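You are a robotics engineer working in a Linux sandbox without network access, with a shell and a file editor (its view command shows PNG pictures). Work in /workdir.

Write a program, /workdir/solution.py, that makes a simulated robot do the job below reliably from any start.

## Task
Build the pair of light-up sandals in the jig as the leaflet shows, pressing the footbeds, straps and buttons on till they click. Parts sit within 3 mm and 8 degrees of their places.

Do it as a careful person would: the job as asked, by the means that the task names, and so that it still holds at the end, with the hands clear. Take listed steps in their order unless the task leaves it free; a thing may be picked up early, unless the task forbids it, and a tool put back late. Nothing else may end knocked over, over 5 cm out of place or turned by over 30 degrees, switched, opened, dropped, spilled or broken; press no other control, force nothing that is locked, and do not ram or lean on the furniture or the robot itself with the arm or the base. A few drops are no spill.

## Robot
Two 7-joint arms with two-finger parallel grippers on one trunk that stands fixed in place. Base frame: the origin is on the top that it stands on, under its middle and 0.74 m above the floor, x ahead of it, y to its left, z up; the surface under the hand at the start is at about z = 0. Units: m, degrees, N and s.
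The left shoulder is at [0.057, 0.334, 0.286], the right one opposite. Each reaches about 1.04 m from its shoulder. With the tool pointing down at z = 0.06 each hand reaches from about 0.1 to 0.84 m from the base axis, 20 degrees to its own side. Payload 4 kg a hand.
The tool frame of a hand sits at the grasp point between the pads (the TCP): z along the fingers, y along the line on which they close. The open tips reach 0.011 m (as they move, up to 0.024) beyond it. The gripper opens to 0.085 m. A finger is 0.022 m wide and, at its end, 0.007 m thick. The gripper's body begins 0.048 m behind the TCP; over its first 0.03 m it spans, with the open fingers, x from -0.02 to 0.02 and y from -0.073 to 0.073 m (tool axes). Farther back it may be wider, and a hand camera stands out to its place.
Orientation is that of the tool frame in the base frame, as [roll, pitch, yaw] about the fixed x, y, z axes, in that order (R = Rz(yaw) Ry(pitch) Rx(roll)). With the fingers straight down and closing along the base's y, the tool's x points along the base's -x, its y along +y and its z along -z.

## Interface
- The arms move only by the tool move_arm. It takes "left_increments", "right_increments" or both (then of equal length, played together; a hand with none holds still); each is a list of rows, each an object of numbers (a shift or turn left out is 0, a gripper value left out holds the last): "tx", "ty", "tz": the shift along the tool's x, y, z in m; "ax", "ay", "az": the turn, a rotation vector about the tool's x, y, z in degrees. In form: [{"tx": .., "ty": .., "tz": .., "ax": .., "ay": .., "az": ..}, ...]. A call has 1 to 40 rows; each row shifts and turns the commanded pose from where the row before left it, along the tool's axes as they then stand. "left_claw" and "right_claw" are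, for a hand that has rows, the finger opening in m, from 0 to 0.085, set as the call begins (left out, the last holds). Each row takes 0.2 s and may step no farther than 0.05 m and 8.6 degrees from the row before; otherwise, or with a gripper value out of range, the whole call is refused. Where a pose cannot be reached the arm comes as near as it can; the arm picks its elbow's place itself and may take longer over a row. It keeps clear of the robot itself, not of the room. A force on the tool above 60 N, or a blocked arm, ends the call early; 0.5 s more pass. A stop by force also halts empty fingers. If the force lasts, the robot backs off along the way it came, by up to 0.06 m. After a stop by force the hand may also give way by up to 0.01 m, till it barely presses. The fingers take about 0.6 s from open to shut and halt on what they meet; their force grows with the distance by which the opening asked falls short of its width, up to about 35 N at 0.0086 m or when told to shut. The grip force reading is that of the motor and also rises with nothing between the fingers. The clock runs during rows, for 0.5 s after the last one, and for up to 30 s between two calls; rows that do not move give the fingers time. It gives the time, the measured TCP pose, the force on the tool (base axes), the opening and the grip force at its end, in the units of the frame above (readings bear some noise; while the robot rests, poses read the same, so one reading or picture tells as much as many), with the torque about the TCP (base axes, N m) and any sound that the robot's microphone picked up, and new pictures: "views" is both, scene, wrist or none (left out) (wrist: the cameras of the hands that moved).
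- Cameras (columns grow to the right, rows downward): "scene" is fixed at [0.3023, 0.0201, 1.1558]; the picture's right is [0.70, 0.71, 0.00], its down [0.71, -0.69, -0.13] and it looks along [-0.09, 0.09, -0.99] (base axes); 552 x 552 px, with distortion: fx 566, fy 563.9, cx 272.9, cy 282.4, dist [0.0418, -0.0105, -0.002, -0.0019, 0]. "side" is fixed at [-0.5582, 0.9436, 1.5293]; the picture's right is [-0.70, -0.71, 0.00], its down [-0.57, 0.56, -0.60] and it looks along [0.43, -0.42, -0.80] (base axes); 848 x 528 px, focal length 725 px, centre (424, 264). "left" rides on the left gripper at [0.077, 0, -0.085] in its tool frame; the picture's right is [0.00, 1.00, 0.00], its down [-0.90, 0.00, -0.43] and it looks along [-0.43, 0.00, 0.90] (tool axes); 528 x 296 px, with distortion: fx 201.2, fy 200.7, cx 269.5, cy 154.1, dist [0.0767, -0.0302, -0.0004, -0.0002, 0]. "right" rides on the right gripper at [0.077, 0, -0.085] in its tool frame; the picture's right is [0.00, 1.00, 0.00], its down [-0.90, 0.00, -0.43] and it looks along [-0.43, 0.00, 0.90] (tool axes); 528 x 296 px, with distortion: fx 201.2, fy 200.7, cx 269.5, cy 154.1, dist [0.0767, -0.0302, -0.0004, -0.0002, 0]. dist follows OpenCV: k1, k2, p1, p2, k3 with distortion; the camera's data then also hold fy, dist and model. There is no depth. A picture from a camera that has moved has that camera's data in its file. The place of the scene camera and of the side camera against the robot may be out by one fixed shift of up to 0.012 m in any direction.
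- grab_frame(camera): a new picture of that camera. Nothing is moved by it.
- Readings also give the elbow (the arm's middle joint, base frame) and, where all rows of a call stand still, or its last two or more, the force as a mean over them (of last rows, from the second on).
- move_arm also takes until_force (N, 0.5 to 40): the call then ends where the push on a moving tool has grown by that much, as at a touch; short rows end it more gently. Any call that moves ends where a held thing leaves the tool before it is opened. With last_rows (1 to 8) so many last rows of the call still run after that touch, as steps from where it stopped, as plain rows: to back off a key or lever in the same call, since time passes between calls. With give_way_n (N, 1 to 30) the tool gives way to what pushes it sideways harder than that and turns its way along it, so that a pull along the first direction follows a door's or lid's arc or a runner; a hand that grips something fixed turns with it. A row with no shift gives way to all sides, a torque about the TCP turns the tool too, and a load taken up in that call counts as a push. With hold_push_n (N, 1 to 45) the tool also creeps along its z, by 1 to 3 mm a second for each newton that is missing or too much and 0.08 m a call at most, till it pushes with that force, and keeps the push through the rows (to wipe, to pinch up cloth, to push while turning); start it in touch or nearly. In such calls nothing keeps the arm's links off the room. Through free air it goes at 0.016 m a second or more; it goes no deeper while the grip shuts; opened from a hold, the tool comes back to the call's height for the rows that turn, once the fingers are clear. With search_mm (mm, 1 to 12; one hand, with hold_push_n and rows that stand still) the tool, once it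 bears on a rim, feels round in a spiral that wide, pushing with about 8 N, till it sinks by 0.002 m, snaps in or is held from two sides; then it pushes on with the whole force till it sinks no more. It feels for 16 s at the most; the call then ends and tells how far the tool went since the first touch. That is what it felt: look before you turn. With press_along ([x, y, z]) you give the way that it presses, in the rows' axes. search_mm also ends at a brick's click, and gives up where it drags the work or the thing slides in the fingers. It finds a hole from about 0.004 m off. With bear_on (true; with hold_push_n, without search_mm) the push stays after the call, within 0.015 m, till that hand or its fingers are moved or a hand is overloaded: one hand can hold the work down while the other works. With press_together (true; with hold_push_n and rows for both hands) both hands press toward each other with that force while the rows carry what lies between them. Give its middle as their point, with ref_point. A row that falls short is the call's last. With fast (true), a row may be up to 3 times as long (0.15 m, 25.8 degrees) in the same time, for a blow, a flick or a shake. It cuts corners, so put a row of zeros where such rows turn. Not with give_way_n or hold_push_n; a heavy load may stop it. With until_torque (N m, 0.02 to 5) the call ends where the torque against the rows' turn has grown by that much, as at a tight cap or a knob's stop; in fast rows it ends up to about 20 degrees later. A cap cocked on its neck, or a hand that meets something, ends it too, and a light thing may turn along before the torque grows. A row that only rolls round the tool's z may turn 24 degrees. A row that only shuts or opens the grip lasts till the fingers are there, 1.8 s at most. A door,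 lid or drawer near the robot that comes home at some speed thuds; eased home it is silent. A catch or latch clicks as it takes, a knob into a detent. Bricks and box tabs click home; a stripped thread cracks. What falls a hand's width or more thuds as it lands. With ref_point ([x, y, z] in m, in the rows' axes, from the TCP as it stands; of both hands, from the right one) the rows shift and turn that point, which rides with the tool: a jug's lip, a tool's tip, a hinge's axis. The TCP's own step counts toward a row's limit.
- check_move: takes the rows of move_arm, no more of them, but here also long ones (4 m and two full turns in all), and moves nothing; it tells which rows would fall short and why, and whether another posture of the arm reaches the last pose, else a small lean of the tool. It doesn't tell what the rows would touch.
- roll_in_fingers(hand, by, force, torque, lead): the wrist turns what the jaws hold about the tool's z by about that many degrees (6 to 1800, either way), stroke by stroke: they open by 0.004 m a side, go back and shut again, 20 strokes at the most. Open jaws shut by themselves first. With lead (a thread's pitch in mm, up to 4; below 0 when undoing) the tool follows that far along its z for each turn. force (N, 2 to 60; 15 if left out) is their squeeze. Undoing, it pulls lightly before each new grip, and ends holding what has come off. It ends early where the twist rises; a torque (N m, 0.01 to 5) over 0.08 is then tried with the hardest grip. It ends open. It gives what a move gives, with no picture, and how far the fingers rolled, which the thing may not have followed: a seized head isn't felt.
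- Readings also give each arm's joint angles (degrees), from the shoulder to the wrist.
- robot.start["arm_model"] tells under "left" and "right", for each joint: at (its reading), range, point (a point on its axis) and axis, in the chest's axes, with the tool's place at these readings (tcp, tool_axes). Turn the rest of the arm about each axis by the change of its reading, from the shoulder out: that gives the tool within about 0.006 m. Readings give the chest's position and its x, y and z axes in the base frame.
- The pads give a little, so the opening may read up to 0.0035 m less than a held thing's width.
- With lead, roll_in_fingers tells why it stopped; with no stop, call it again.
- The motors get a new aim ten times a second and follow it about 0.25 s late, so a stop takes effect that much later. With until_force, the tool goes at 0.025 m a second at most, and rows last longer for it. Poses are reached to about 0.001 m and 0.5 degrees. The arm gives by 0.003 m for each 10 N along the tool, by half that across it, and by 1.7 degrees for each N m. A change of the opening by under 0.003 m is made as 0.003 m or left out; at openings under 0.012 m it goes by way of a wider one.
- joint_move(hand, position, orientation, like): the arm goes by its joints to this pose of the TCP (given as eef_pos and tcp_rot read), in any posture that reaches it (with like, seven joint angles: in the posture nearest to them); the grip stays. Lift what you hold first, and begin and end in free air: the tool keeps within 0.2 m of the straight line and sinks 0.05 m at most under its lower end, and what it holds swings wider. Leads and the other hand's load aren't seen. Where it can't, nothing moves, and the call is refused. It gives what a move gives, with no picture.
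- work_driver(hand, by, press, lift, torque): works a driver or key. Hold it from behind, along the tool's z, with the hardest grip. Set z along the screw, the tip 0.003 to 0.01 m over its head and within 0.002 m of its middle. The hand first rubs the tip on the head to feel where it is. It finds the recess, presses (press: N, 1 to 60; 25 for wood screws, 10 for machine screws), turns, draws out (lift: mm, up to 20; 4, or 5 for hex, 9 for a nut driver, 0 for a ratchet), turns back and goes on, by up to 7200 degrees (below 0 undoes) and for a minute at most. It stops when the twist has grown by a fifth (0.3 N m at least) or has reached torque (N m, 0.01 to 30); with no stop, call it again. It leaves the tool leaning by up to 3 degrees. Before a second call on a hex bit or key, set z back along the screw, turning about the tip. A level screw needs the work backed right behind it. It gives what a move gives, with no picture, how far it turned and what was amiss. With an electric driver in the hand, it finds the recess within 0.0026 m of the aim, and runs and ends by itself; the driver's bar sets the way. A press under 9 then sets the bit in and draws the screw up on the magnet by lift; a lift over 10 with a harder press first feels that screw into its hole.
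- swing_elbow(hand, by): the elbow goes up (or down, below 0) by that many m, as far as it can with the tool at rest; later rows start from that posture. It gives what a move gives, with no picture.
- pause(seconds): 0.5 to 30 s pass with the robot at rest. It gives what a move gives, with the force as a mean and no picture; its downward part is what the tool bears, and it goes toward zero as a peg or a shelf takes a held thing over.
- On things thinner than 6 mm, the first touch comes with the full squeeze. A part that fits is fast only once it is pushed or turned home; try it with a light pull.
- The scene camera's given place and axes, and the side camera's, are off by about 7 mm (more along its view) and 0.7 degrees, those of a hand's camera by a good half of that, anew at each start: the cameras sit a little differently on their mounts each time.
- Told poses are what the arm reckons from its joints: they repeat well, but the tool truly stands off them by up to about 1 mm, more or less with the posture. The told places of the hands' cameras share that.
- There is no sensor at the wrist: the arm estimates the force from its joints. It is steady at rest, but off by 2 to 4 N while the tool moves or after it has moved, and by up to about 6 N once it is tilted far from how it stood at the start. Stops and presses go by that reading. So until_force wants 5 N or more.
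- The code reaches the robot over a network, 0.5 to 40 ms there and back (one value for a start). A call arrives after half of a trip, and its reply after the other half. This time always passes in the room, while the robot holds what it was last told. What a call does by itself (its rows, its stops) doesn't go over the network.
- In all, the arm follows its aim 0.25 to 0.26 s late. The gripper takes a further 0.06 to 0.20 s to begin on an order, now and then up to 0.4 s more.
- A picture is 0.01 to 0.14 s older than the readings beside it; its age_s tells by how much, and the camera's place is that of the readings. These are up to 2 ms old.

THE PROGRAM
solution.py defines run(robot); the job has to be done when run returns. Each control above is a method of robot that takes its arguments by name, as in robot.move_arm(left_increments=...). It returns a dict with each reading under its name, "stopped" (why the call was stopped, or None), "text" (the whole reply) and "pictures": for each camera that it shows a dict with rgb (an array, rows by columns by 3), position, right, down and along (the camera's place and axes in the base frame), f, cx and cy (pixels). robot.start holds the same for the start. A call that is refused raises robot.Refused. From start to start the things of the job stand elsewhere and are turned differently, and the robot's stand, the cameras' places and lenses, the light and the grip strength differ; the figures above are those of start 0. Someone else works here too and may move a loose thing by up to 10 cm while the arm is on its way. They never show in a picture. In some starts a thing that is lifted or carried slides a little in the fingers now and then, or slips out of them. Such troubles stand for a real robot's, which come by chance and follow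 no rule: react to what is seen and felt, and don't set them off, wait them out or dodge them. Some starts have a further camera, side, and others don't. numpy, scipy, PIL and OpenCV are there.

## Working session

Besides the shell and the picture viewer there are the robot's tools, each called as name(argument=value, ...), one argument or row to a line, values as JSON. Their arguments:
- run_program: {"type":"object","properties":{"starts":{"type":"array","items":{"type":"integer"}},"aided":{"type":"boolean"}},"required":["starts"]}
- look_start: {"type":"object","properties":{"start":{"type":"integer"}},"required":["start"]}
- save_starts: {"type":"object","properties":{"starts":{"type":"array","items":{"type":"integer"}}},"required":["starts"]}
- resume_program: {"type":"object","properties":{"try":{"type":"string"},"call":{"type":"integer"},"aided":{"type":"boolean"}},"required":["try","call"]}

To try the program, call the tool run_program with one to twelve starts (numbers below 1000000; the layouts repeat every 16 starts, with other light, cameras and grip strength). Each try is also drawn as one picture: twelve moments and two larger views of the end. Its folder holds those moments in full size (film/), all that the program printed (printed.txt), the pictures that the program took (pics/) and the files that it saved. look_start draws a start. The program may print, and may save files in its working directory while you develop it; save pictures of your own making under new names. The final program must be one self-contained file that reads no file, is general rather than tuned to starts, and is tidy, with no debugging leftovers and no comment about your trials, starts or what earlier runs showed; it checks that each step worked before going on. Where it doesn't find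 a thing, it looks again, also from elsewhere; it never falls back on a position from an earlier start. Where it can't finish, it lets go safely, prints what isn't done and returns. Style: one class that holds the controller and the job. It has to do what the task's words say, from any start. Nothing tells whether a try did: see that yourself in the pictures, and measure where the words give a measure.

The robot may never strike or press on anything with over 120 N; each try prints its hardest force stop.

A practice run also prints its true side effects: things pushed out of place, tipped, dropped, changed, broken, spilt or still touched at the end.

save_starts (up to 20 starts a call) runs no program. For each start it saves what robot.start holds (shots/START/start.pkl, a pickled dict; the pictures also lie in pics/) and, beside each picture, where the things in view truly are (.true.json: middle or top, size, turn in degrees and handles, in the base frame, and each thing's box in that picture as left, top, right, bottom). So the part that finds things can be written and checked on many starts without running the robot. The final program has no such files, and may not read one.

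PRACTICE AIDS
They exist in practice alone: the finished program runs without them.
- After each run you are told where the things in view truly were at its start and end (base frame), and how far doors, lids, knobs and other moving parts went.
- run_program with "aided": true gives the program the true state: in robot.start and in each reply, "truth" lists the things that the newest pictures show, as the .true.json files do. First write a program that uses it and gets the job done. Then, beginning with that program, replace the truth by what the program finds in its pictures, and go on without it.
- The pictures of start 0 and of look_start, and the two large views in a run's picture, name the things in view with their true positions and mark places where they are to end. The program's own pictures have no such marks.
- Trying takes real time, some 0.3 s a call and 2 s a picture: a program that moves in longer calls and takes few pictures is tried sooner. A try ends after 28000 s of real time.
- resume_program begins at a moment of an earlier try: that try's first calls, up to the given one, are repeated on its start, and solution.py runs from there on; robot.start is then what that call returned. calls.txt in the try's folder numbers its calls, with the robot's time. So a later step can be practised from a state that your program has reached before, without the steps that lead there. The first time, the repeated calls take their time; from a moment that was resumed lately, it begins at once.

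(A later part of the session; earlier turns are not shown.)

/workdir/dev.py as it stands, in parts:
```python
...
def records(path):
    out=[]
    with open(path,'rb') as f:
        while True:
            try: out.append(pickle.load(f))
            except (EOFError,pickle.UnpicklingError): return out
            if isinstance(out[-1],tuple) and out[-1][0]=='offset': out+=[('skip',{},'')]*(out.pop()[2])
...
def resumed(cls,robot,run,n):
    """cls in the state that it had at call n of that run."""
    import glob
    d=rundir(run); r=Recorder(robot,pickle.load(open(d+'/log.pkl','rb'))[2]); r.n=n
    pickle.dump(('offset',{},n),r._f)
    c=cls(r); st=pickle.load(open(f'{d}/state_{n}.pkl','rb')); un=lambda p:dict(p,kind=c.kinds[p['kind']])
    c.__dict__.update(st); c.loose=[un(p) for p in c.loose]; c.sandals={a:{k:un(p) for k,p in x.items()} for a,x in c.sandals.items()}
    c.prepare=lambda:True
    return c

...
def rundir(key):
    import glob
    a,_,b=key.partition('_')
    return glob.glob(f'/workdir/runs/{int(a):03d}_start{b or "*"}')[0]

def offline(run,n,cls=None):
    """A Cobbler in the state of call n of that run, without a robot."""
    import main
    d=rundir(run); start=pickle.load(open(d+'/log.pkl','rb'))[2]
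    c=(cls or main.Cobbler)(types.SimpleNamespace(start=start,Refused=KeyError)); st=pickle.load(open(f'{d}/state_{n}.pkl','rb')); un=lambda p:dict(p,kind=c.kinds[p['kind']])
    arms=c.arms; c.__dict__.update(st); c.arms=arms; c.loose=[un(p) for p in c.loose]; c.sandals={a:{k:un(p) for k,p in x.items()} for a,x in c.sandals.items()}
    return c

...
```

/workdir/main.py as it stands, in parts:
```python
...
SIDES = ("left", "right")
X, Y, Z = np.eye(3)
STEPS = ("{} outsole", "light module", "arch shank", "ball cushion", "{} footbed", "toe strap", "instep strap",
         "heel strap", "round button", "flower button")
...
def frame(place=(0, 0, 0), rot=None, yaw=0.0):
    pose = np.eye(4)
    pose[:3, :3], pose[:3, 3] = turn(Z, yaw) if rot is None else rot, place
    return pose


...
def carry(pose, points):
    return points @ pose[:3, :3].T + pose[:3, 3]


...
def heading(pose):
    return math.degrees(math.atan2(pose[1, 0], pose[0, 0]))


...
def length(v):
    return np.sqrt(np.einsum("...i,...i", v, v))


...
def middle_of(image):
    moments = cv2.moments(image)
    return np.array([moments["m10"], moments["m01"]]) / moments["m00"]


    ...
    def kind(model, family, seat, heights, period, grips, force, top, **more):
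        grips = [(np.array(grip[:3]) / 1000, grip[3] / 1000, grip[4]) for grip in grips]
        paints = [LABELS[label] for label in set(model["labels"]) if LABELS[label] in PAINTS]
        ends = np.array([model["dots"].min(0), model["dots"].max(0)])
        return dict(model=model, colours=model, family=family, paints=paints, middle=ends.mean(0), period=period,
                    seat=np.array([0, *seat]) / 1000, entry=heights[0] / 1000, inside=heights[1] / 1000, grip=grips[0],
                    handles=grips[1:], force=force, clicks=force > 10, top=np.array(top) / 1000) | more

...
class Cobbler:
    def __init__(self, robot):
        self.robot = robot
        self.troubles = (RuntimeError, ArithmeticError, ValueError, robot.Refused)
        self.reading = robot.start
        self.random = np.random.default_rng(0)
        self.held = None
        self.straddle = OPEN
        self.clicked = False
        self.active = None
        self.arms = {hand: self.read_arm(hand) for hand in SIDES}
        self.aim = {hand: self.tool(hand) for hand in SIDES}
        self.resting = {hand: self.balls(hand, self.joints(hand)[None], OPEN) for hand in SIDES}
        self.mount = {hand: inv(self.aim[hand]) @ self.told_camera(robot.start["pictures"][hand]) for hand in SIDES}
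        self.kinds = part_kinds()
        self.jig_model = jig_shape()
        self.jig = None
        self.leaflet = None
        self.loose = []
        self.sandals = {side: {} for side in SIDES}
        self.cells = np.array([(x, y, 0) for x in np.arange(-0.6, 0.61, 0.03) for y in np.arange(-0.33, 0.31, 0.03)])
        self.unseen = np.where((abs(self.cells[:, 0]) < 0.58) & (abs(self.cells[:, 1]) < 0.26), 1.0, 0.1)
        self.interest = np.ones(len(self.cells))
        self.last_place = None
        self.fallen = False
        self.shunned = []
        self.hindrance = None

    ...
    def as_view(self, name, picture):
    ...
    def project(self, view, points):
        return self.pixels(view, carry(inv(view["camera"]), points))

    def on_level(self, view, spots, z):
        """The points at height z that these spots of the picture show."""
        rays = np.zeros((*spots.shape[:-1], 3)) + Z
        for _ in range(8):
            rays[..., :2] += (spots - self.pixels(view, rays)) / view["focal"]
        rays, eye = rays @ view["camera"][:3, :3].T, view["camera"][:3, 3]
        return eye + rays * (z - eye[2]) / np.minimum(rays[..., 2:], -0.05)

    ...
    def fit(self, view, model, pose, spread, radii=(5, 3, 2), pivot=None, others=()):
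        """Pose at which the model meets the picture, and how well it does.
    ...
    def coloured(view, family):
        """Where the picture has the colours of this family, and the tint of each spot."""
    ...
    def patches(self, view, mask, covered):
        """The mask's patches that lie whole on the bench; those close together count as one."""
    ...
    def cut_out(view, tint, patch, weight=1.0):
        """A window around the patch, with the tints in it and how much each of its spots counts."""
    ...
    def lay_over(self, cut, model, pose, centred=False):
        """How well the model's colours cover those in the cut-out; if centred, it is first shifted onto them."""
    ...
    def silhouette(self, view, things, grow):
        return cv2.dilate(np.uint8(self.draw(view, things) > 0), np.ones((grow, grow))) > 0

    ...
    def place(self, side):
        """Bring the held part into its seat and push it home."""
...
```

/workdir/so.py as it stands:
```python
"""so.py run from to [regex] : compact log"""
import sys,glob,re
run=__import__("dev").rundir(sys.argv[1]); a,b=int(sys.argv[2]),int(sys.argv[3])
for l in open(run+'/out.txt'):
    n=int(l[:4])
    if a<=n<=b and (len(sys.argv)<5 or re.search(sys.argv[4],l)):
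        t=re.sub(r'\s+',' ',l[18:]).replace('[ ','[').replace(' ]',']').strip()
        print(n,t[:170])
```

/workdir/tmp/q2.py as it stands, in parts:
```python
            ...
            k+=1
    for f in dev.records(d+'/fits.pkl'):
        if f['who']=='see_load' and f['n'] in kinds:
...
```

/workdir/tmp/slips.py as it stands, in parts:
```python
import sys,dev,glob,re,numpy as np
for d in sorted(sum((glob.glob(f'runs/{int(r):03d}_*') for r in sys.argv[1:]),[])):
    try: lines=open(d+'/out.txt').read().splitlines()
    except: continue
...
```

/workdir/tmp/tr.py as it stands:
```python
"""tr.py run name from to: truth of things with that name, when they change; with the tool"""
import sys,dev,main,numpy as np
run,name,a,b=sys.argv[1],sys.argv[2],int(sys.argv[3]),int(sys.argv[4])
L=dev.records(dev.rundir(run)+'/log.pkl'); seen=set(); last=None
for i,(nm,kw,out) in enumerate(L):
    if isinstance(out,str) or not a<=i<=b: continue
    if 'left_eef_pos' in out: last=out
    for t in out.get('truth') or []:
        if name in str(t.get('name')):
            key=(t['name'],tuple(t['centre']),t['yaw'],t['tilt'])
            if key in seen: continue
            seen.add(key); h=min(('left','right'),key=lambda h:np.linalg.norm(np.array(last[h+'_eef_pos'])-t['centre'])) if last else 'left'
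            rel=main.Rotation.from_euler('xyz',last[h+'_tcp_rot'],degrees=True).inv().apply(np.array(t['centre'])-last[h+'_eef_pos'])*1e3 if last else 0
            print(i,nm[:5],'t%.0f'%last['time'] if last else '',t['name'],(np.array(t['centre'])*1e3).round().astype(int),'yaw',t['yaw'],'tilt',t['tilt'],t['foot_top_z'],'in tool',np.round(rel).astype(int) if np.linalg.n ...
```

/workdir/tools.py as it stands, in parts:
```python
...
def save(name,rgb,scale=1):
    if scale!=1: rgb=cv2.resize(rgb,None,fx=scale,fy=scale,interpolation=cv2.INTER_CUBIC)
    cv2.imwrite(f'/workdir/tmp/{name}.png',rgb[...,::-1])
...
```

```bash
cd /workdir && python3 so.py 20_42 392 450 | grep -v "sink\|travel" | cut -c1-150 | head -60; ./py tmp/tr.py 20_42 "shank" 378 450 | cut -c1-120| tail -22
```

```text
392 rise r z133.5 err [0.2 0.3 0.4] F [0.0, 0.2, -1.6] w5.3 g 0.1
392 NOTE arch shank for the right sandal: it doesn't sit in its seat
392 > search
406 > press_from_above
407 press_from_above l z82.8 err [-0.07 -0.1 -0.88] F [0.3, 0.2, 0.5] w5.9 g 0.0
408 press_from_above l z49.0 err [0.43 -0.2 1.32] F [-1.2, 2.4, 4.5] w5.9 g 1.0
409 push l z48.6 err [0.53 -0.3 2.92] F [-1.7, 3.0, 6.7] w6.4 g 1.2
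410 push l z48.8 err [0.53 -0.1 0.7] F [-0.9, 1.1, 4.2] w6.4 g 1.1
411 rise l z133.5 err [-0.07 0.5 -0.08] F [0.3, 0.4, -0.8] w5.9 g 0.0
411 > install ==== left ball cushion
411 > pick [422.95 355.57] 0 worth 0.57
413 hover l z136.8 err [-0.35 -0.37 -0.24] F [-0.1, -0.8, -0.1] w40.0 g 0.1
415 pick l z47.5 err [-0.11 0.43 -0.14] F [-0.1, 0.4, 0.9] w40.0 g 0.0
416 fit look_closely q0.81 d [0.28 0.53 -0.] [-0. 0. -0.] at [422.79 355.51 -0.] -0.0
417 pick l z47.4 err [0.61 0.09 -0.24] F [-0.2, 0.6, 0.5] w40.0 g 0.0
418 pick l z26.7 err [0.21 -0.31 -0.34] F [-0.1, 1.0, 0.8] w40.0 g 0.0
419 grasp l z26.7 err [0.11 -0.31 -0.34] F [-0.2, 1.1, 0.8] w32.8 g 33.7
420 grasp l z26.7 err [0.11 -0.31 -0.34] F [-0.2, 1.0, 1.1] w32.8 g 34.2
421 pick l z36.8 err [0.31 -0.11 -0.24] F [0.0, 0.7, 0.5] w32.8 g 33.6
422 rise l z139.3 err [0.21 0.59 0.13] F [0.9, -0.5, -0.4] w32.8 g 33.7
423 fit see_load q0.44 d [0.36 0.63 -0.04] [-0.25 0.14 0.] at [423.51 356.89 112.57] -0.2
423 > place
425 fit see_load q0.59 d [-0.03 -0.06 -0.05] [-0.32 0.18 0.] at [317.65 -77.96 110.03] -60.9
425 fit see_support q0.99 d [-0.62 -1.27 -0.05] [-0. 0. 0.52] at [275.5 -76.41 10.43] -90.2
426 place l z58.8 err [-0.31 0.54 -0.4] F [0.6, 0.0, 0.1] w32.8 g 33.8
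427 fit see_support q0.99 d [-0.07 0.35 0.06] [0. 0. -0.04] at [275.85 -76.34 10.48] -90.2
427 > enter home z 42.3
428 enter l z54.6 err [-0.46 0.5 -0.06] F [0.6, 0.2, 0.4] w32.8 g 34.1
433 let_go l z47.8 err [-0.23 0.39 -0.46] F [0.6, -0.5, 0.2] w37.6 g 0.0
434 rise l z133.8 err [0.07 0.19 0.61] F [-1.2, 0.4, 0.7] w37.6 g 0.0
434 > press_from_above
435 press_from_above l z82.7 err [-0.54 0.2 -0.5] F [-0.7, 0.6, 1.5] w26.4 g 0.2
436 press_from_above l z47.4 err [0.06 0.2 0.2] F [-0.8, 0.2, 1.8] w26.4 g 0.1
437 push l z46.7 err [-0.14 0.2 1.5] F [-1.2, 0.8, 3.5] w26.4 g 0.7
438 push l z46.2 err [-0.04 0.1 3.] F [-1.5, 1.2, 6.4] w26.4 g 0.1
439 push l z46.5 err [-0.04 -0. 0.8] F [-1.0, 0.6, 3.7] w26.4 g 0.1
440 rise l z133.2 err [0.06 -0.1 0.12] F [-0.4, 0.1, -0.5] w26.4 g 0.0
440 > install ==== right ball cushion
440 > pick [107.22 -563.53] 0 worth 0.57
444 hover r z136.0 err [-0.17 0.34 -0.02] F [2.1, 0.1, 0.1] w40.0 g 0.0
446 pick r z48.6 err [-0.57 0.33 -0.02] F [0.7, 0.1, -0.2] w40.0 g 0.0
447 fit look_closely q0.84 d [-0.95 0.41 -0.] [-0. -0. -0.] at [109.28 -563.02 -0.] -0.0
448 pick r z48.7 err [0.48 -0.57 0.08] F [0.7, 0.2, -0.3] w40.0 g 0.2
449 pick r z25.4 err [-0.62 0.03 -0.62] F [0.6, 0.6, 0.1] w40.0 g 0.0
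450 grasp r z25.5 err [-0.62 0.03 -0.52] F [0.5, 0.6, 0.4] w32.3 g 34.2
378 move_ t779 arch shank [265 -76  19] yaw -90.0 tilt 0 [0.015, 0.024] in tool -  
378 move_ t779 arch shank [ 267 -183   40] yaw -70.0 tilt 87 [0.034, 0.047] in tool [ 2  0 21]  
380 move_ t780 arch shank [ 268 -183   36] yaw -69.0 tilt 87 [0.029, 0.042] in tool [ 2  0 20]  
381 move_ t780 arch shank [ 268 -183   34] yaw -68.0 tilt 87 [0.028, 0.041] in tool [ 2  0 21]  
382 move_ t781 arch shank [ 268 -183   32] yaw -68.0 tilt 87 [0.025, 0.038] in tool [ 2  0 20]  
383 move_ t782 arch shank [ 268 -183   31] yaw -67.0 tilt 88 [0.024, 0.037] in tool [ 2  0 20]  
384 move_ t782 arch shank [ 267 -183   29] yaw -67.0 tilt 88 [0.023, 0.036] in tool [ 2  0 21]  
385 move_ t784 arch shank [ 266 -183   25] yaw 0.0 tilt 90 [0.014, 0.036] in tool [ 1  0 25]  
388 move_ t790 arch shank [ 266 -183   25] yaw 1.0 tilt 90 [0.014, 0.035] in tool [ 2  0 31] stopped in row 9 (right han
389 move_ t790 arch shank [ 266 -183   25] yaw -1.0 tilt 90 [0.014, 0.035] in tool [ 1  0 31]  
390 move_ t791 arch shank [ 267 -183   24] yaw -1.0 tilt 90 [0.014, 0.034] in tool [ 2  0 31]  
391 move_ t792 arch shank [ 266 -183   24] yaw 1.0 tilt 90 [0.014, 0.034] in tool [ 1  0 32]  
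392 move_ t794 arch shank [ 266 -183   25] yaw 2.0 tilt 91 [0.014, 0.035] in tool -  
408 move_ t840 arch shank [ 266 -183   20] yaw 30.0 tilt 90 [0.014, 0.027] in tool [-1  0 29]  
409 move_ t840 arch shank [ 266 -183   20] yaw 26.0 tilt 90 [0.014, 0.026] in tool [-1  0 29]  
410 move_ t841 arch shank [ 266 -183   20] yaw -75.0 tilt 89 [0.014, 0.026] in tool [-1  0 29]  
411 move_ t843 arch shank [ 266 -183   21] yaw 0.0 tilt 90 [0.015, 0.027] in tool -  
438 move_ t882 arch shank [265 -76  18] yaw -90.0 tilt 0 [0.014, 0.023] in tool [53  0 28]  
```

```bash
cd /workdir && cat > tmp/shifts.py <<'EOF'
import sys,dev,glob,re,numpy as np,collections,main
from main import *
R=collections.defaultdict(list)
for d in sorted(sum((glob.glob(f'runs/{int(r):03d}_*') for r in sys.argv[1:]),[])):
    F=dev.records(d+'/fits.pkl'); names={}; cur=None; stage={}
    for l in open(d+'/out.txt'):
        if '====' in l: cur=l.split('====')[1].split()[-2:]; cur=cur[-1] if cur[-1] in('outsole','footbed') else cur[0]
        if '> pick' in l: k=0
        if 'fit see_load' in l: names[int(l[:4])]=cur,k; k+=1
    for f in F:
        if f['who']=='see_load':
            dots=f['model']['dots']; s=length(carry(f['pose'],dots)-carry(f['before'],dots)).max()*1e3
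            R[names[f['n']]].append((round(s,1),round(f['q'],2),d[5:].replace('_start','_').lstrip('0'),f['n']))
for k in sorted(R):
    v=sorted(R[k]); q=np.array([x[1] for x in v]); print(k,len(v),'med',v[len(v)//2][0],'q %.2f %.2f'%(np.percentile(q,5),np.median(q)),'top',' '.join(f'{a}({c}#{e})' for a,b,c,e in v[-4:]))
EOF
./py tmp/shifts.py 19 20
```

```text
('arch', 0) 38 med 0.6 q 0.62 0.89 top 1.0(19_28#316) 1.1(20_42#375) 1.1(20_49#259) 1.3(19_32#260)
('arch', 1) 33 med 0.1 q 0.60 0.88 top 0.2(19_40#243) 0.2(20_34#247) 0.2(20_37#221) 0.2(19_29#359)
('ball', 0) 34 med 0.7 q 0.37 0.54 top 1.1(20_49#387) 1.3(20_44#325) 1.3(20_44#355) 1.7(20_37#281)
('ball', 1) 34 med 0.2 q 0.37 0.59 top 0.4(19_33#374) 0.4(20_49#359) 0.4(19_29#417) 1.0(20_36#306)
('flower', 0) 20 med 0.3 q 0.36 0.71 top 0.6(20_44#796) 0.7(20_34#746) 0.8(20_37#736) 0.9(20_55#954)
('flower', 1) 20 med 0.2 q 0.24 0.58 top 0.4(20_37#738) 0.5(19_30#771) 0.6(20_44#798) 0.6(20_55#919)
('flower', 2) 20 med 0.1 q 0.17 0.58 top 0.3(20_37#740) 0.3(20_34#750) 0.4(20_55#921) 0.6(20_44#800)
('footbed', 0) 45 med 0.7 q 0.82 0.95 top 1.3(19_33#404) 1.3(19_40#408) 1.4(20_37#357) 2.3(20_35#428)
('footbed', 1) 45 med 0.4 q 0.78 0.92 top 1.0(20_49#420) 1.4(20_35#430) 2.6(20_42#548) 3.7(20_45#410)
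('footbed', 2) 35 med 0.4 q 0.87 0.93 top 0.7(19_28#408) 0.7(20_49#450) 0.7(19_30#367) 1.1(20_35#432)
('heel', 0) 28 med 0.9 q 0.46 0.64 top 1.5(20_44#674) 1.5(20_55#748) 1.7(19_32#652) 2.1(20_44#626)
('heel', 1) 27 med 0.3 q 0.46 0.65 top 0.5(20_36#657) 0.5(20_37#597) 1.0(19_29#763) 1.4(20_43#617)
('heel', 2) 27 med 0.6 q 0.42 0.59 top 1.0(20_44#678) 1.0(19_30#617) 1.4(19_29#765) 1.6(20_43#619)
('instep', 0) 28 med 0.3 q 0.65 0.77 top 0.6(19_28#566) 0.6(19_32#504) 0.7(20_37#495) 1.3(19_29#601)
('instep', 1) 28 med 0.2 q 0.55 0.69 top 0.4(20_44#562) 0.5(20_45#741) 0.6(19_28#568) 0.7(20_37#497)
('instep', 2) 28 med 0.3 q 0.74 0.78 top 0.7(20_44#564) 0.9(19_40#573) 0.9(20_44#596) 1.1(20_37#499)
('light', 0) 39 med 0.2 q 0.50 0.63 top 0.5(19_39#134) 0.5(20_41#154) 0.7(20_49#182) 0.8(20_34#184)
('light', 1) 38 med 0.0 q 0.59 0.70 top 0.1(19_40#214) 0.1(20_35#160) 0.2(20_44#150) 1.0(19_28#172)
('outsole', 0) 40 med 0.7 q 0.72 0.88 top 1.3(19_28#113) 1.5(20_34#43) 2.0(20_35#54) 2.9(20_38#52)
('outsole', 1) 40 med 0.3 q 0.66 0.89 top 0.5(19_28#80) 0.5(20_35#56) 0.6(19_28#115) 0.6(20_34#45)
('outsole', 2) 40 med 0.2 q 0.71 0.95 top 0.4(20_34#47) 0.4(20_42#88) 0.5(19_26#76) 0.7(20_35#58)
('round', 0) 28 med 0.8 q 0.27 0.35 top 1.4(20_34#652) 1.4(19_30#701) 1.4(19_40#721) 1.6(19_30#656)
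('round', 1) 28 med 0.4 q 0.28 0.40 top 0.8(19_30#703) 0.8(20_34#654) 0.9(20_55#785) 1.4(20_55#810)
('round', 2) 28 med 0.2 q 0.33 0.51 top 0.7(20_41#1069) 0.8(20_55#812) 0.8(20_55#787) 1.0(19_30#705)
('toe', 0) 32 med 0.5 q 0.41 0.55 top 0.9(19_40#491) 0.9(19_29#556) 0.9(20_43#501) 3.8(20_45#547)
('toe', 1) 32 med 0.2 q 0.32 0.49 top 0.5(19_29#558) 0.6(20_44#466) 0.6(20_36#499) 2.2(20_41#581)
('toe', 2) 32 med 0.2 q 0.62 0.81 top 0.4(20_44#468) 0.4(19_29#560) 0.4(20_36#501) 0.5(20_43#505)
```

```bash
cd /workdir && sed -e "s/s=length(carry(f\['pose'\],dots)-carry(f\['before'\],dots)).max()\*1e3/T=f['view']['tool']@frame(0.022*Z); d6=twist(inv(T)@f['pose']@inv(f['before'])@T); s=abs(d6[0])*1e3 if 'x' in sys.argv[1] else length(d6[:3])*1e3 if 't' in sys.argv[1] else np.degrees(length(d6[3:]))/" -e "s/sys.argv\[1:\]/sys.argv[2:]/" tmp/shifts.py > tmp/shifts2.py; ./py tmp/shifts2.py x 19 20 | cut -d' ' -f1-5,9-; ./py tmp/shifts2.py r 19 20 | grep "foot\|outs\|heel\|toe"| cut -d' ' -f1-5,9-; ./py tmp/tr.py 20_42 "right footbed" 540 549;  ./py tmp/tr.py 20_45 "left footbed" 403 411; ./py tmp/tr.py 20_38 "left outsole" 48 56; ./py tmp/tr.py 20_35 "right footbed" 423 433
```

```text
('arch', 0) 38 med 0.5 top 1.0(19_28#316) 1.1(20_42#375) 1.1(20_49#259) 1.3(19_32#260)
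('arch', 1) 33 med 0.1 top 0.1(19_33#238) 0.1(20_35#262) 0.2(20_55#287) 0.2(20_55#336)
('ball', 0) 34 med 0.6 top 1.1(20_49#387) 1.3(20_44#325) 1.3(20_44#355) 1.6(20_37#281)
('ball', 1) 34 med 0.1 top 0.4(19_33#374) 0.4(20_49#359) 0.4(19_29#417) 1.0(20_36#306)
('flower', 0) 20 med 0.2 top 0.6(20_44#796) 0.7(20_34#746) 0.8(20_37#736) 0.9(20_55#954)
('flower', 1) 20 med 0.2 top 0.4(19_30#771) 0.4(20_37#738) 0.6(20_44#798) 0.6(20_55#919)
('flower', 2) 20 med 0.1 top 0.3(20_37#740) 0.3(20_34#750) 0.4(20_55#921) 0.6(20_44#800)
('footbed', 0) 45 med 0.1 top 0.4(20_55#446) 0.4(20_36#416) 0.5(20_41#489) 1.1(20_37#357)
('footbed', 1) 45 med 0.1 top 0.1(19_28#437) 0.2(20_49#420) 2.4(20_42#548) 3.6(20_45#410)
('footbed', 2) 35 med 0.2 top 0.3(20_37#390) 0.3(20_44#388) 0.4(20_41#542) 0.4(20_55#479)
('heel', 0) 28 med 0.5 top 1.2(20_55#688) 1.3(19_32#652) 1.4(20_55#748) 1.9(20_44#626)
('heel', 1) 27 med 0.1 top 0.4(20_55#690) 0.4(20_37#597) 0.6(19_29#763) 0.7(20_43#617)
('heel', 2) 27 med 0.3 top 0.6(19_28#635) 0.7(19_30#617) 1.1(19_29#765) 1.1(20_43#619)
('instep', 0) 28 med 0.2 top 0.5(19_28#566) 0.5(20_41#843) 0.6(20_37#495) 1.1(19_29#601)
('instep', 1) 28 med 0.1 top 0.4(20_34#525) 0.4(19_32#539) 0.6(19_28#568) 0.7(20_37#497)
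('instep', 2) 28 med 0.2 top 0.6(20_44#564) 0.7(19_40#573) 0.8(20_44#596) 1.0(20_37#499)
('light', 0) 39 med 0.2 top 0.5(19_39#134) 0.5(20_41#154) 0.7(20_49#182) 0.8(20_34#184)
('light', 1) 38 med 0.0 top 0.1(19_40#214) 0.1(20_35#160) 0.2(20_44#150) 1.0(19_28#172)
('outsole', 0) 40 med 0.2 top 0.4(20_35#107) 0.5(20_36#76) 0.8(19_28#113) 1.0(20_37#83)
('outsole', 1) 40 med 0.0 top 0.1(20_41#54) 0.1(20_49#76) 0.1(19_30#55) 0.1(19_32#50)
('outsole', 2) 40 med 0.0 top 0.0(20_43#88) 0.0(20_49#129) 0.0(20_42#52) 0.1(19_40#152)
('round', 0) 28 med 0.8 top 1.4(20_34#652) 1.4(19_30#701) 1.4(19_40#721) 1.6(19_30#656)
('round', 1) 28 med 0.4 top 0.8(19_30#703) 0.8(20_34#654) 0.9(20_55#785) 1.4(20_55#810)
('round', 2) 28 med 0.2 top 0.7(20_41#1069) 0.8(20_55#812) 0.8(20_55#787) 1.0(19_30#705)
('toe', 0) 32 med 0.4 top 0.8(19_29#556) 0.8(20_41#713) 0.9(19_40#491) 3.7(20_45#547)
('toe', 1) 32 med 0.2 top 0.4(20_44#466) 0.5(20_43#503) 0.5(19_29#558) 2.2(20_41#581)
('toe', 2) 32 med 0.1 top 0.2(20_55#569) 0.2(20_37#418) 0.3(19_28#487) 0.4(19_29#560)
('footbed', 0) 45 med 0.3 top 0.7(19_33#404) 0.7(19_28#435) 0.9(19_40#408) 1.4(20_35#428)
('footbed', 1) 45 med 0.2 top 0.5(20_42#548) 0.5(19_28#406) 0.6(20_49#420) 0.8(20_35#430)
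('footbed', 2) 35 med 0.2 top 0.3(19_29#469) 0.4(20_49#450) 0.5(19_28#408) 0.8(20_35#432)
('heel', 0) 28 med 0.6 top 1.1(19_29#761) 1.2(20_45#835) 1.3(19_29#698) 1.5(20_36#611)
('heel', 1) 27 med 0.3 top 0.5(19_30#583) 0.8(20_36#657) 1.0(19_29#763) 1.4(20_43#617)
('heel', 2) 27 med 0.4 top 0.6(19_40#625) 0.8(20_43#619) 1.0(20_34#607) 1.1(20_44#678)
('outsole', 0) 40 med 0.3 top 0.7(20_34#43) 0.7(20_44#44) 1.0(20_35#54) 1.7(20_38#52)
('outsole', 1) 40 med 0.1 top 0.2(20_34#45) 0.2(20_36#78) 0.2(20_44#46) 0.3(19_28#115)
('outsole', 2) 40 med 0.1 top 0.1(20_42#52) 0.2(19_26#76) 0.2(20_35#58) 0.2(20_42#88)
('toe', 0) 32 med 0.2 top 0.3(19_29#524) 0.3(19_33#462) 0.4(20_45#504) 0.8(20_43#501)
('toe', 1) 32 med 0.2 top 0.4(20_36#467) 0.4(20_43#470) 0.6(20_44#466) 0.7(20_36#499)
('toe', 2) 32 med 0.2 top 0.5(19_40#495) 0.5(20_43#505) 0.5(20_35#532) 0.6(20_36#501)
540 move_ t1044 right footbed [187 172   5] yaw -90.0 tilt 0 [0.0, 0.01] in tool [ 5  1 42]  
544 move_ t1050 right footbed [187 172  15] yaw -90.0 tilt 0 [0.009, 0.02] in tool [ 5  1 21]  
545 move_ t1052 right footbed [187 172 117] yaw -90.0 tilt 0 [0.112, 0.122] in tool [ 6  1 21]  
547 joint t1055 right footbed [ 280 -183  116] yaw -90.0 tilt 0 [0.11, 0.121] in tool [10  0 21]  
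549 joint t1060 right footbed [249  80 114] yaw -89.0 tilt 1 [0.108, 0.121] in tool [16  0 22]  
403 move_ t744 left footbed [363 208   5] yaw -45.0 tilt 0 [0.0, 0.01] in tool [-6  1 21]  
404 move_ t746 left footbed [363 207   5] yaw -45.0 tilt 0 [0.0, 0.01] in tool [-5  0 22]  
406 move_ t748 left footbed [363 207  14] yaw -45.0 tilt 0 [0.009, 0.019] in tool [-5 -1 22]  
407 move_ t751 left footbed [363 208 117] yaw -45.0 tilt 0 [0.112, 0.123] in tool [-5  0 22]  
409 joint t753 left footbed [279  24 116] yaw -91.0 tilt 1 [0.11, 0.121] in tool [-9  0 21]  
411 joint t758 left footbed [362 207 115] yaw -45.0 tilt 0 [0.11, 0.121] in tool [-8  0 21]  
48 move_ t158 left outsole [215  49   9] yaw -90.0 tilt 0 [0.0, 0.019] in tool [ 4  1 17]  
50 move_ t160 left outsole [215  49  19] yaw -90.0 tilt 0 [0.01, 0.028] in tool [ 4  1 17]  
51 move_ t163 left outsole [215  50 122] yaw -90.0 tilt 0 [0.113, 0.131] in tool [ 4  0 16]  
53 joint t165 left outsole [276 -77 119] yaw -90.0 tilt 1 [0.108, 0.13] in tool [ 3  0 16]  
55 move_ t167 left outsole [276 -77  32] yaw -90.0 tilt 1 [0.021, 0.043] in tool [ 3  1 16]  
423 move_ t760 right footbed [260 230   5] yaw -102.0 tilt 0 [0.0, 0.01] in tool [ 5  1 21]  
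426 move_ t764 right footbed [260 230  15] yaw -102.0 tilt 0 [0.01, 0.02] in tool [ 5  1 21]  
427 move_ t767 right footbed [260 230 117] yaw -102.0 tilt 0 [0.112, 0.122] in tool [ 4  0 21]  
429 joint t771 right footbed [ 226 -133  115] yaw -90.0 tilt 2 [0.108, 0.122] in tool [ 5  0 21]  
431 move_ t773 right footbed [ 227 -133   42] yaw -89.0 tilt 2 [0.034, 0.051] in tool [ 5  1 21]  
433 move_ t774 right footbed [ 227 -133   37] yaw -89.0 tilt 1 [0.03, 0.044] in tool [ 5  0 20]  
```

```bash
cd /workdir && cat > tmp/spec.py <<'EOF'
import sys,dev,main,numpy as np,cv2
from main import *
c=dev.offline('20_38',110); L=dev.records(dev.rundir('20_38')+'/log.pkl')
for i in (113,119,125):
    c.reading=L[i-1][2]; v=c.as_view('left',L[i][2]['pictures']['left']); kind=c.kinds['light module']; mask,tint=c.coloured(v,'green')
    for patch in c.patches(v,mask,c.silhouette(v,v['hiders'],7)):
        cut=c.cut_out(v,tint,patch); place=c.on_level(v,middle_of(np.float32(patch)),0.005)*[1,1,0]
        if length(place[:2]-[.365,.261])>0.02: continue
        out=[]
        for yaw in range(0,180,12):
            o,p=c.lay_over(cut,kind['model'],frame(place,yaw=yaw),True); p2,q=c.fit(v,kind['model'],p,(5,5,0,0,0,15),(4,3,2)); o2=c.lay_over(cut,kind['model'],p2)[0]
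            out.append(f'{yaw}:{o:.2f}>{heading(p2):.0f} o{o2:.2f} q{q:.2f}')
        print(i,' | '.join(out))
EOF
./py tmp/spec.py; cat tmp/cover0.py; cat collect.py | head -60
```

```text
113 0:0.31>2 o0.32 q0.32 | 12:0.35>31 o0.32 q0.34 | 24:0.35>53 o0.38 q0.40 | 36:0.33>67 o0.44 q0.64 | 48:0.31>68 o0.44 q0.64 | 60:0.29>68 o0.44 q0.64 | 72:0.25>68 o0.43 q0.64 | 84:0.23>68 o0.43 q0.64 | 96:0.20>70 o0.42 q0.49 | 108:0.17>101 o0.23 q0.38 | 120:0.17>124 o0.20 q0.34 | 132:0.19>136 o0.21 q0.33 | 144:0.23>152 o0.24 q0.34 | 156:0.27>154 o0.25 q0.33 | 168:0.29>168 o0.28 q0.33
119 0:0.34>4 o0.33 q0.35 | 12:0.37>26 o0.33 q0.33 | 24:0.37>41 o0.36 q0.41 | 36:0.35>68 o0.46 q0.65 | 48:0.34>68 o0.46 q0.64 | 60:0.31>68 o0.46 q0.66 | 72:0.28>68 o0.46 q0.65 | 84:0.26>68 o0.46 q0.65 | 96:0.23>68 o0.46 q0.64 | 108:0.19>100 o0.26 q0.40 | 120:0.19>131 o0.22 q0.34 | 132:0.21>140 o0.23 q0.35 | 144:0.25>157 o0.27 q0.31 | 156:0.29>167 o0.29 q0.30 | 168:0.31>179 o0.32 q0.35
125 0:0.42>2 o0.40 q0.33 | 12:0.44>36 o0.40 q0.43 | 24:0.43>38 o0.40 q0.43 | 36:0.40>68 o0.50 q0.70 | 48:0.39>68 o0.50 q0.71 | 60:0.37>68 o0.50 q0.71 | 72:0.35>68 o0.50 q0.71 | 84:0.33>68 o0.50 q0.70 | 96:0.30>68 o0.50 q0.71 | 108:0.27>98 o0.33 q0.47 | 120:0.27>101 o0.31 q0.46 | 132:0.29>142 o0.31 q0.37 | 144:0.32>144 o0.31 q0.38 | 156:0.37>149 o0.32 q0.32 | 168:0.39>-179 o0.39 q0.36
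import sys,dev,main,numpy as np,pickle,time
from main import *
from multiprocessing import Pool
c=dev.offline('19_33',481); c.loose=[]; c.sandals={s:{} for s in SIDES}
def one(seed):
    r=np.random.default_rng(seed)
    c.jig=frame([r.choice([0.275,0.275,r.uniform(0.2,0.275)]),r.uniform(-0.2,0.18),0],yaw=-90); c.leaflet=c.jig@frame([r.uniform(-0.05,0.05),r.uniform(0.2,0.24),0],yaw=r.uniform(-6,6))
    for hand in SIDES:
        base=c.arms[hand]['shoulder']*[1,1,0]; c.resting[hand]=c.balls(hand,np.radians([[0,-16,0,74,0,73,0]]),OPEN)
    name=r.choice(['light module','arch shank','ball cushion','toe strap','instep strap','heel strap','round button','flower button']); kind=c.kinds[name]
    while True:
        pose=c.jig@frame([r.uniform(-0.58,0.58),r.uniform(-0.27,0.27),0],yaw=r.uniform(0,360)); d=carry(pose,kind['model']['dots'])
        if c.room_gap(d).min()>0.015 and (abs(carry(inv(c.jig),d)[:,:2]).max(1)>0.13).all(): break
    dots=c.obstacles([],pose[:3,3]); res=[]
    for var in ('plain','skew','roll'):
        H=[]
        for s in ([0] if var=='plain' else (-20,20) if var=='skew' else (-12,12)):
            if var=='roll':
                H+=[(k,frame(t[:3,3],turn(np.cross(t[:3,1],Z),s)@t[:3,:3]),w) for k,t,w in c.fetching_holds(kind,pose,dots)]
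            else: H+=[(k,t,w+0.0005*abs(s)) for k,t,w in c.fetching_holds(kind,pose@frame(yaw=s),dots) if w+0.0005*abs(s)<0.08]
        ok=bool(H) and any(np.isfinite(c.rank(hand,[[raised(t,LIFT),t] for _,t,_ in H],np.array([w for *_,w in H])+0.006)[0]).any() for hand in SIDES)
        res.append(ok)
        if ok and var=='plain': break
    return name,res,c.jig[:2,3],pose[:2,3],heading(pose),carry(inv(c.jig),pose[:3,3])[:2],(inv(c.leaflet)@pose)[:2,3]
R=Pool(2).map(one,range(1500))
for n,res,j,p,y,rel,lf in R:
    if not res[0]: print('%-14s'%n,[int(x) for x in res],'jig',(j*1e3).round(),'at',(p*1e3).round(),round(y),'rel',(rel*1e3).round(),'leaf',(lf*1e3).round())
"""Survey, then drop some parts and take pictures of them."""
import pickle, numpy as np, dev
from main import *
class Collect(Cobbler):
    def build(s):
        s.prepare()
        s.w('surveyed',len(s.loose))
        pack=lambda p:dict(p,kind=p['kind']['name'])
        def snap():
            st={k:getattr(s,k) for k in dev.STATE}; st.update(loose=[pack(p) for p in s.loose],sandals={a:{n:pack(p) for n,p in d.items()} for a,d in s.sandals.items()})
            pickle.dump(st,open(f'state_{s.robot.n}.pkl','wb'))
        snap()
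        print('survey: call',s.robot.n,'t %.0f'%s.reading['time'],'loose',len(s.loose),'missing',[n for n,k in s.kinds.items() if not s.stock(k)[1]])
        rng=np.random.default_rng(int(abs(s.jig[0,3]*1e7)))
        names=list(rng.permutation(list(s.kinds)))[:5]; drops=[]
        for name in names:
            kind=s.kinds[name]
            try:
                s.get_clear(); s.shunned=[]; s.fallen=False
                if not s.stock(kind)[0]: continue
                s.pick('left',s.stock(kind)[0][0]); hand=s.held['hand']
                spots=sorted(s.free_poses(kind,np.eye(4)),key=lambda x:x[0]+rng.uniform(0,1))[:10]
                places=[p[:3,3] for _,p in spots]
                if rng.uniform()<0.3 and 'sole' not in name: places=[carry(s.jig,np.r_[rng.uniform(-0.1,0.1,2),0]) for _ in range(10)]
                lean=rng.choice([0,60,100,125],p=[0.15,0.2,0.3,0.35])
                paths=[[frame(p+[0,0,0.11+0.06*(lean>90)],down(y,lean))] for p in places for y in range(0,360,45)]
                costs,starts=s.rank(hand,paths,s.opening(hand),0.03)
                ok=s.reach([hand],[[frame(p[0][:3,3]+[0,0,0.03],down(heading(p[0])+180,min(lean,50)))] for p in paths],np.where(np.isfinite(costs),costs,99))
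                if not ok: s.set_aside(None); continue
                i=ok[1]; place=paths[i][0][:3,3]
                if np.isfinite(costs[i]) and lean>50:
                    high=raised(paths[i][0],0.08); s.move(hand,raised(s.aim[hand],0.08)); s.move(hand,high); s.move(hand,paths[i][0])
                back=frame(place+[0,0,0.12],down(heading(paths[i][0])+180,min(lean,40))) if lean<90 else frame(place+[0,0,0.15],paths[i][0][:3,:3]@turn(Y,40-lean))
                s.held=None; s.move(hand,claw=OPEN,rest=4); s.move(hand,raised(s.aim[hand],0.08)); s.move(hand,back)
                s.vantage(SIDES,place*[1,1,0],0.29,0); first=s.robot.n
                target=place*[1,1,0]; b=rng.uniform(0,360)
                calls=[first]
                for k in range(3):
                    if s.vantage(SIDES,target,0.21,b+120*k,-25) is not None: calls.append(s.robot.n)
                snap(); drops.append(dict(name=name,place=place,calls=calls,state=s.robot.n,lean=lean)); pickle.dump(drops,open('drops.pkl','wb'))
            except RuntimeError as e: s.note(name,e)
        print('drops',len(drops))
```

```bash
cd /workdir && cat > tmp/plate.py <<'EOF'
import sys,dev,main,numpy as np,cv2,glob,tools
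from main import *
ims=[]
for run in ('20_45','20_36'):
    d=dev.rundir(run); n=min(int(f.split('_')[-1][:-4]) for f in glob.glob(d+'/state_*')); c=dev.offline(run,n); L=dev.records(d+'/log.pkl'); acc=[]
    for i,(nm,kw,out) in enumerate(L[:16]):
        if isinstance(out,str): continue
        if 'left_eef_pos' in out: c.reading=out
        if nm=='grab_frame' and kw['camera'] in SIDES:
            v=c.as_view(kw['camera'],out['pictures'][kw['camera']])
            g=np.stack([*np.meshgrid(np.arange(-140,140,0.5),np.arange(130,-130,-0.5)),np.full((520,560),15.)],-1)/1000
            acc.append(cv2.remap(v['rgb'],np.float32(c.project(v,carry(c.jig,g))),None,cv2.INTER_LINEAR))
    im=np.median(acc,0); grey=im.mean(2)
    for lab,prof,ax in (('x',grey[100:160].mean(0),np.arange(-140,140,0.5)),('y',grey[:,270:290].mean(1),np.arange(130,-130,-0.5))):
        gr=np.gradient(prof); out=abs(ax)>97; print(run,lab,ax[out][gr[out].argmin()],ax[out][gr[out].argmax()])
    ims.append(im.clip(0,255).astype(np.uint8))
tools.save('a',np.hstack(ims))
EOF
./py tmp/plate.py
```

```text
20_45 x -123.0 -110.5
20_45 y 105.0 -106.0
20_36 x -126.5 110.0
20_36 y 104.5 -107.0
```

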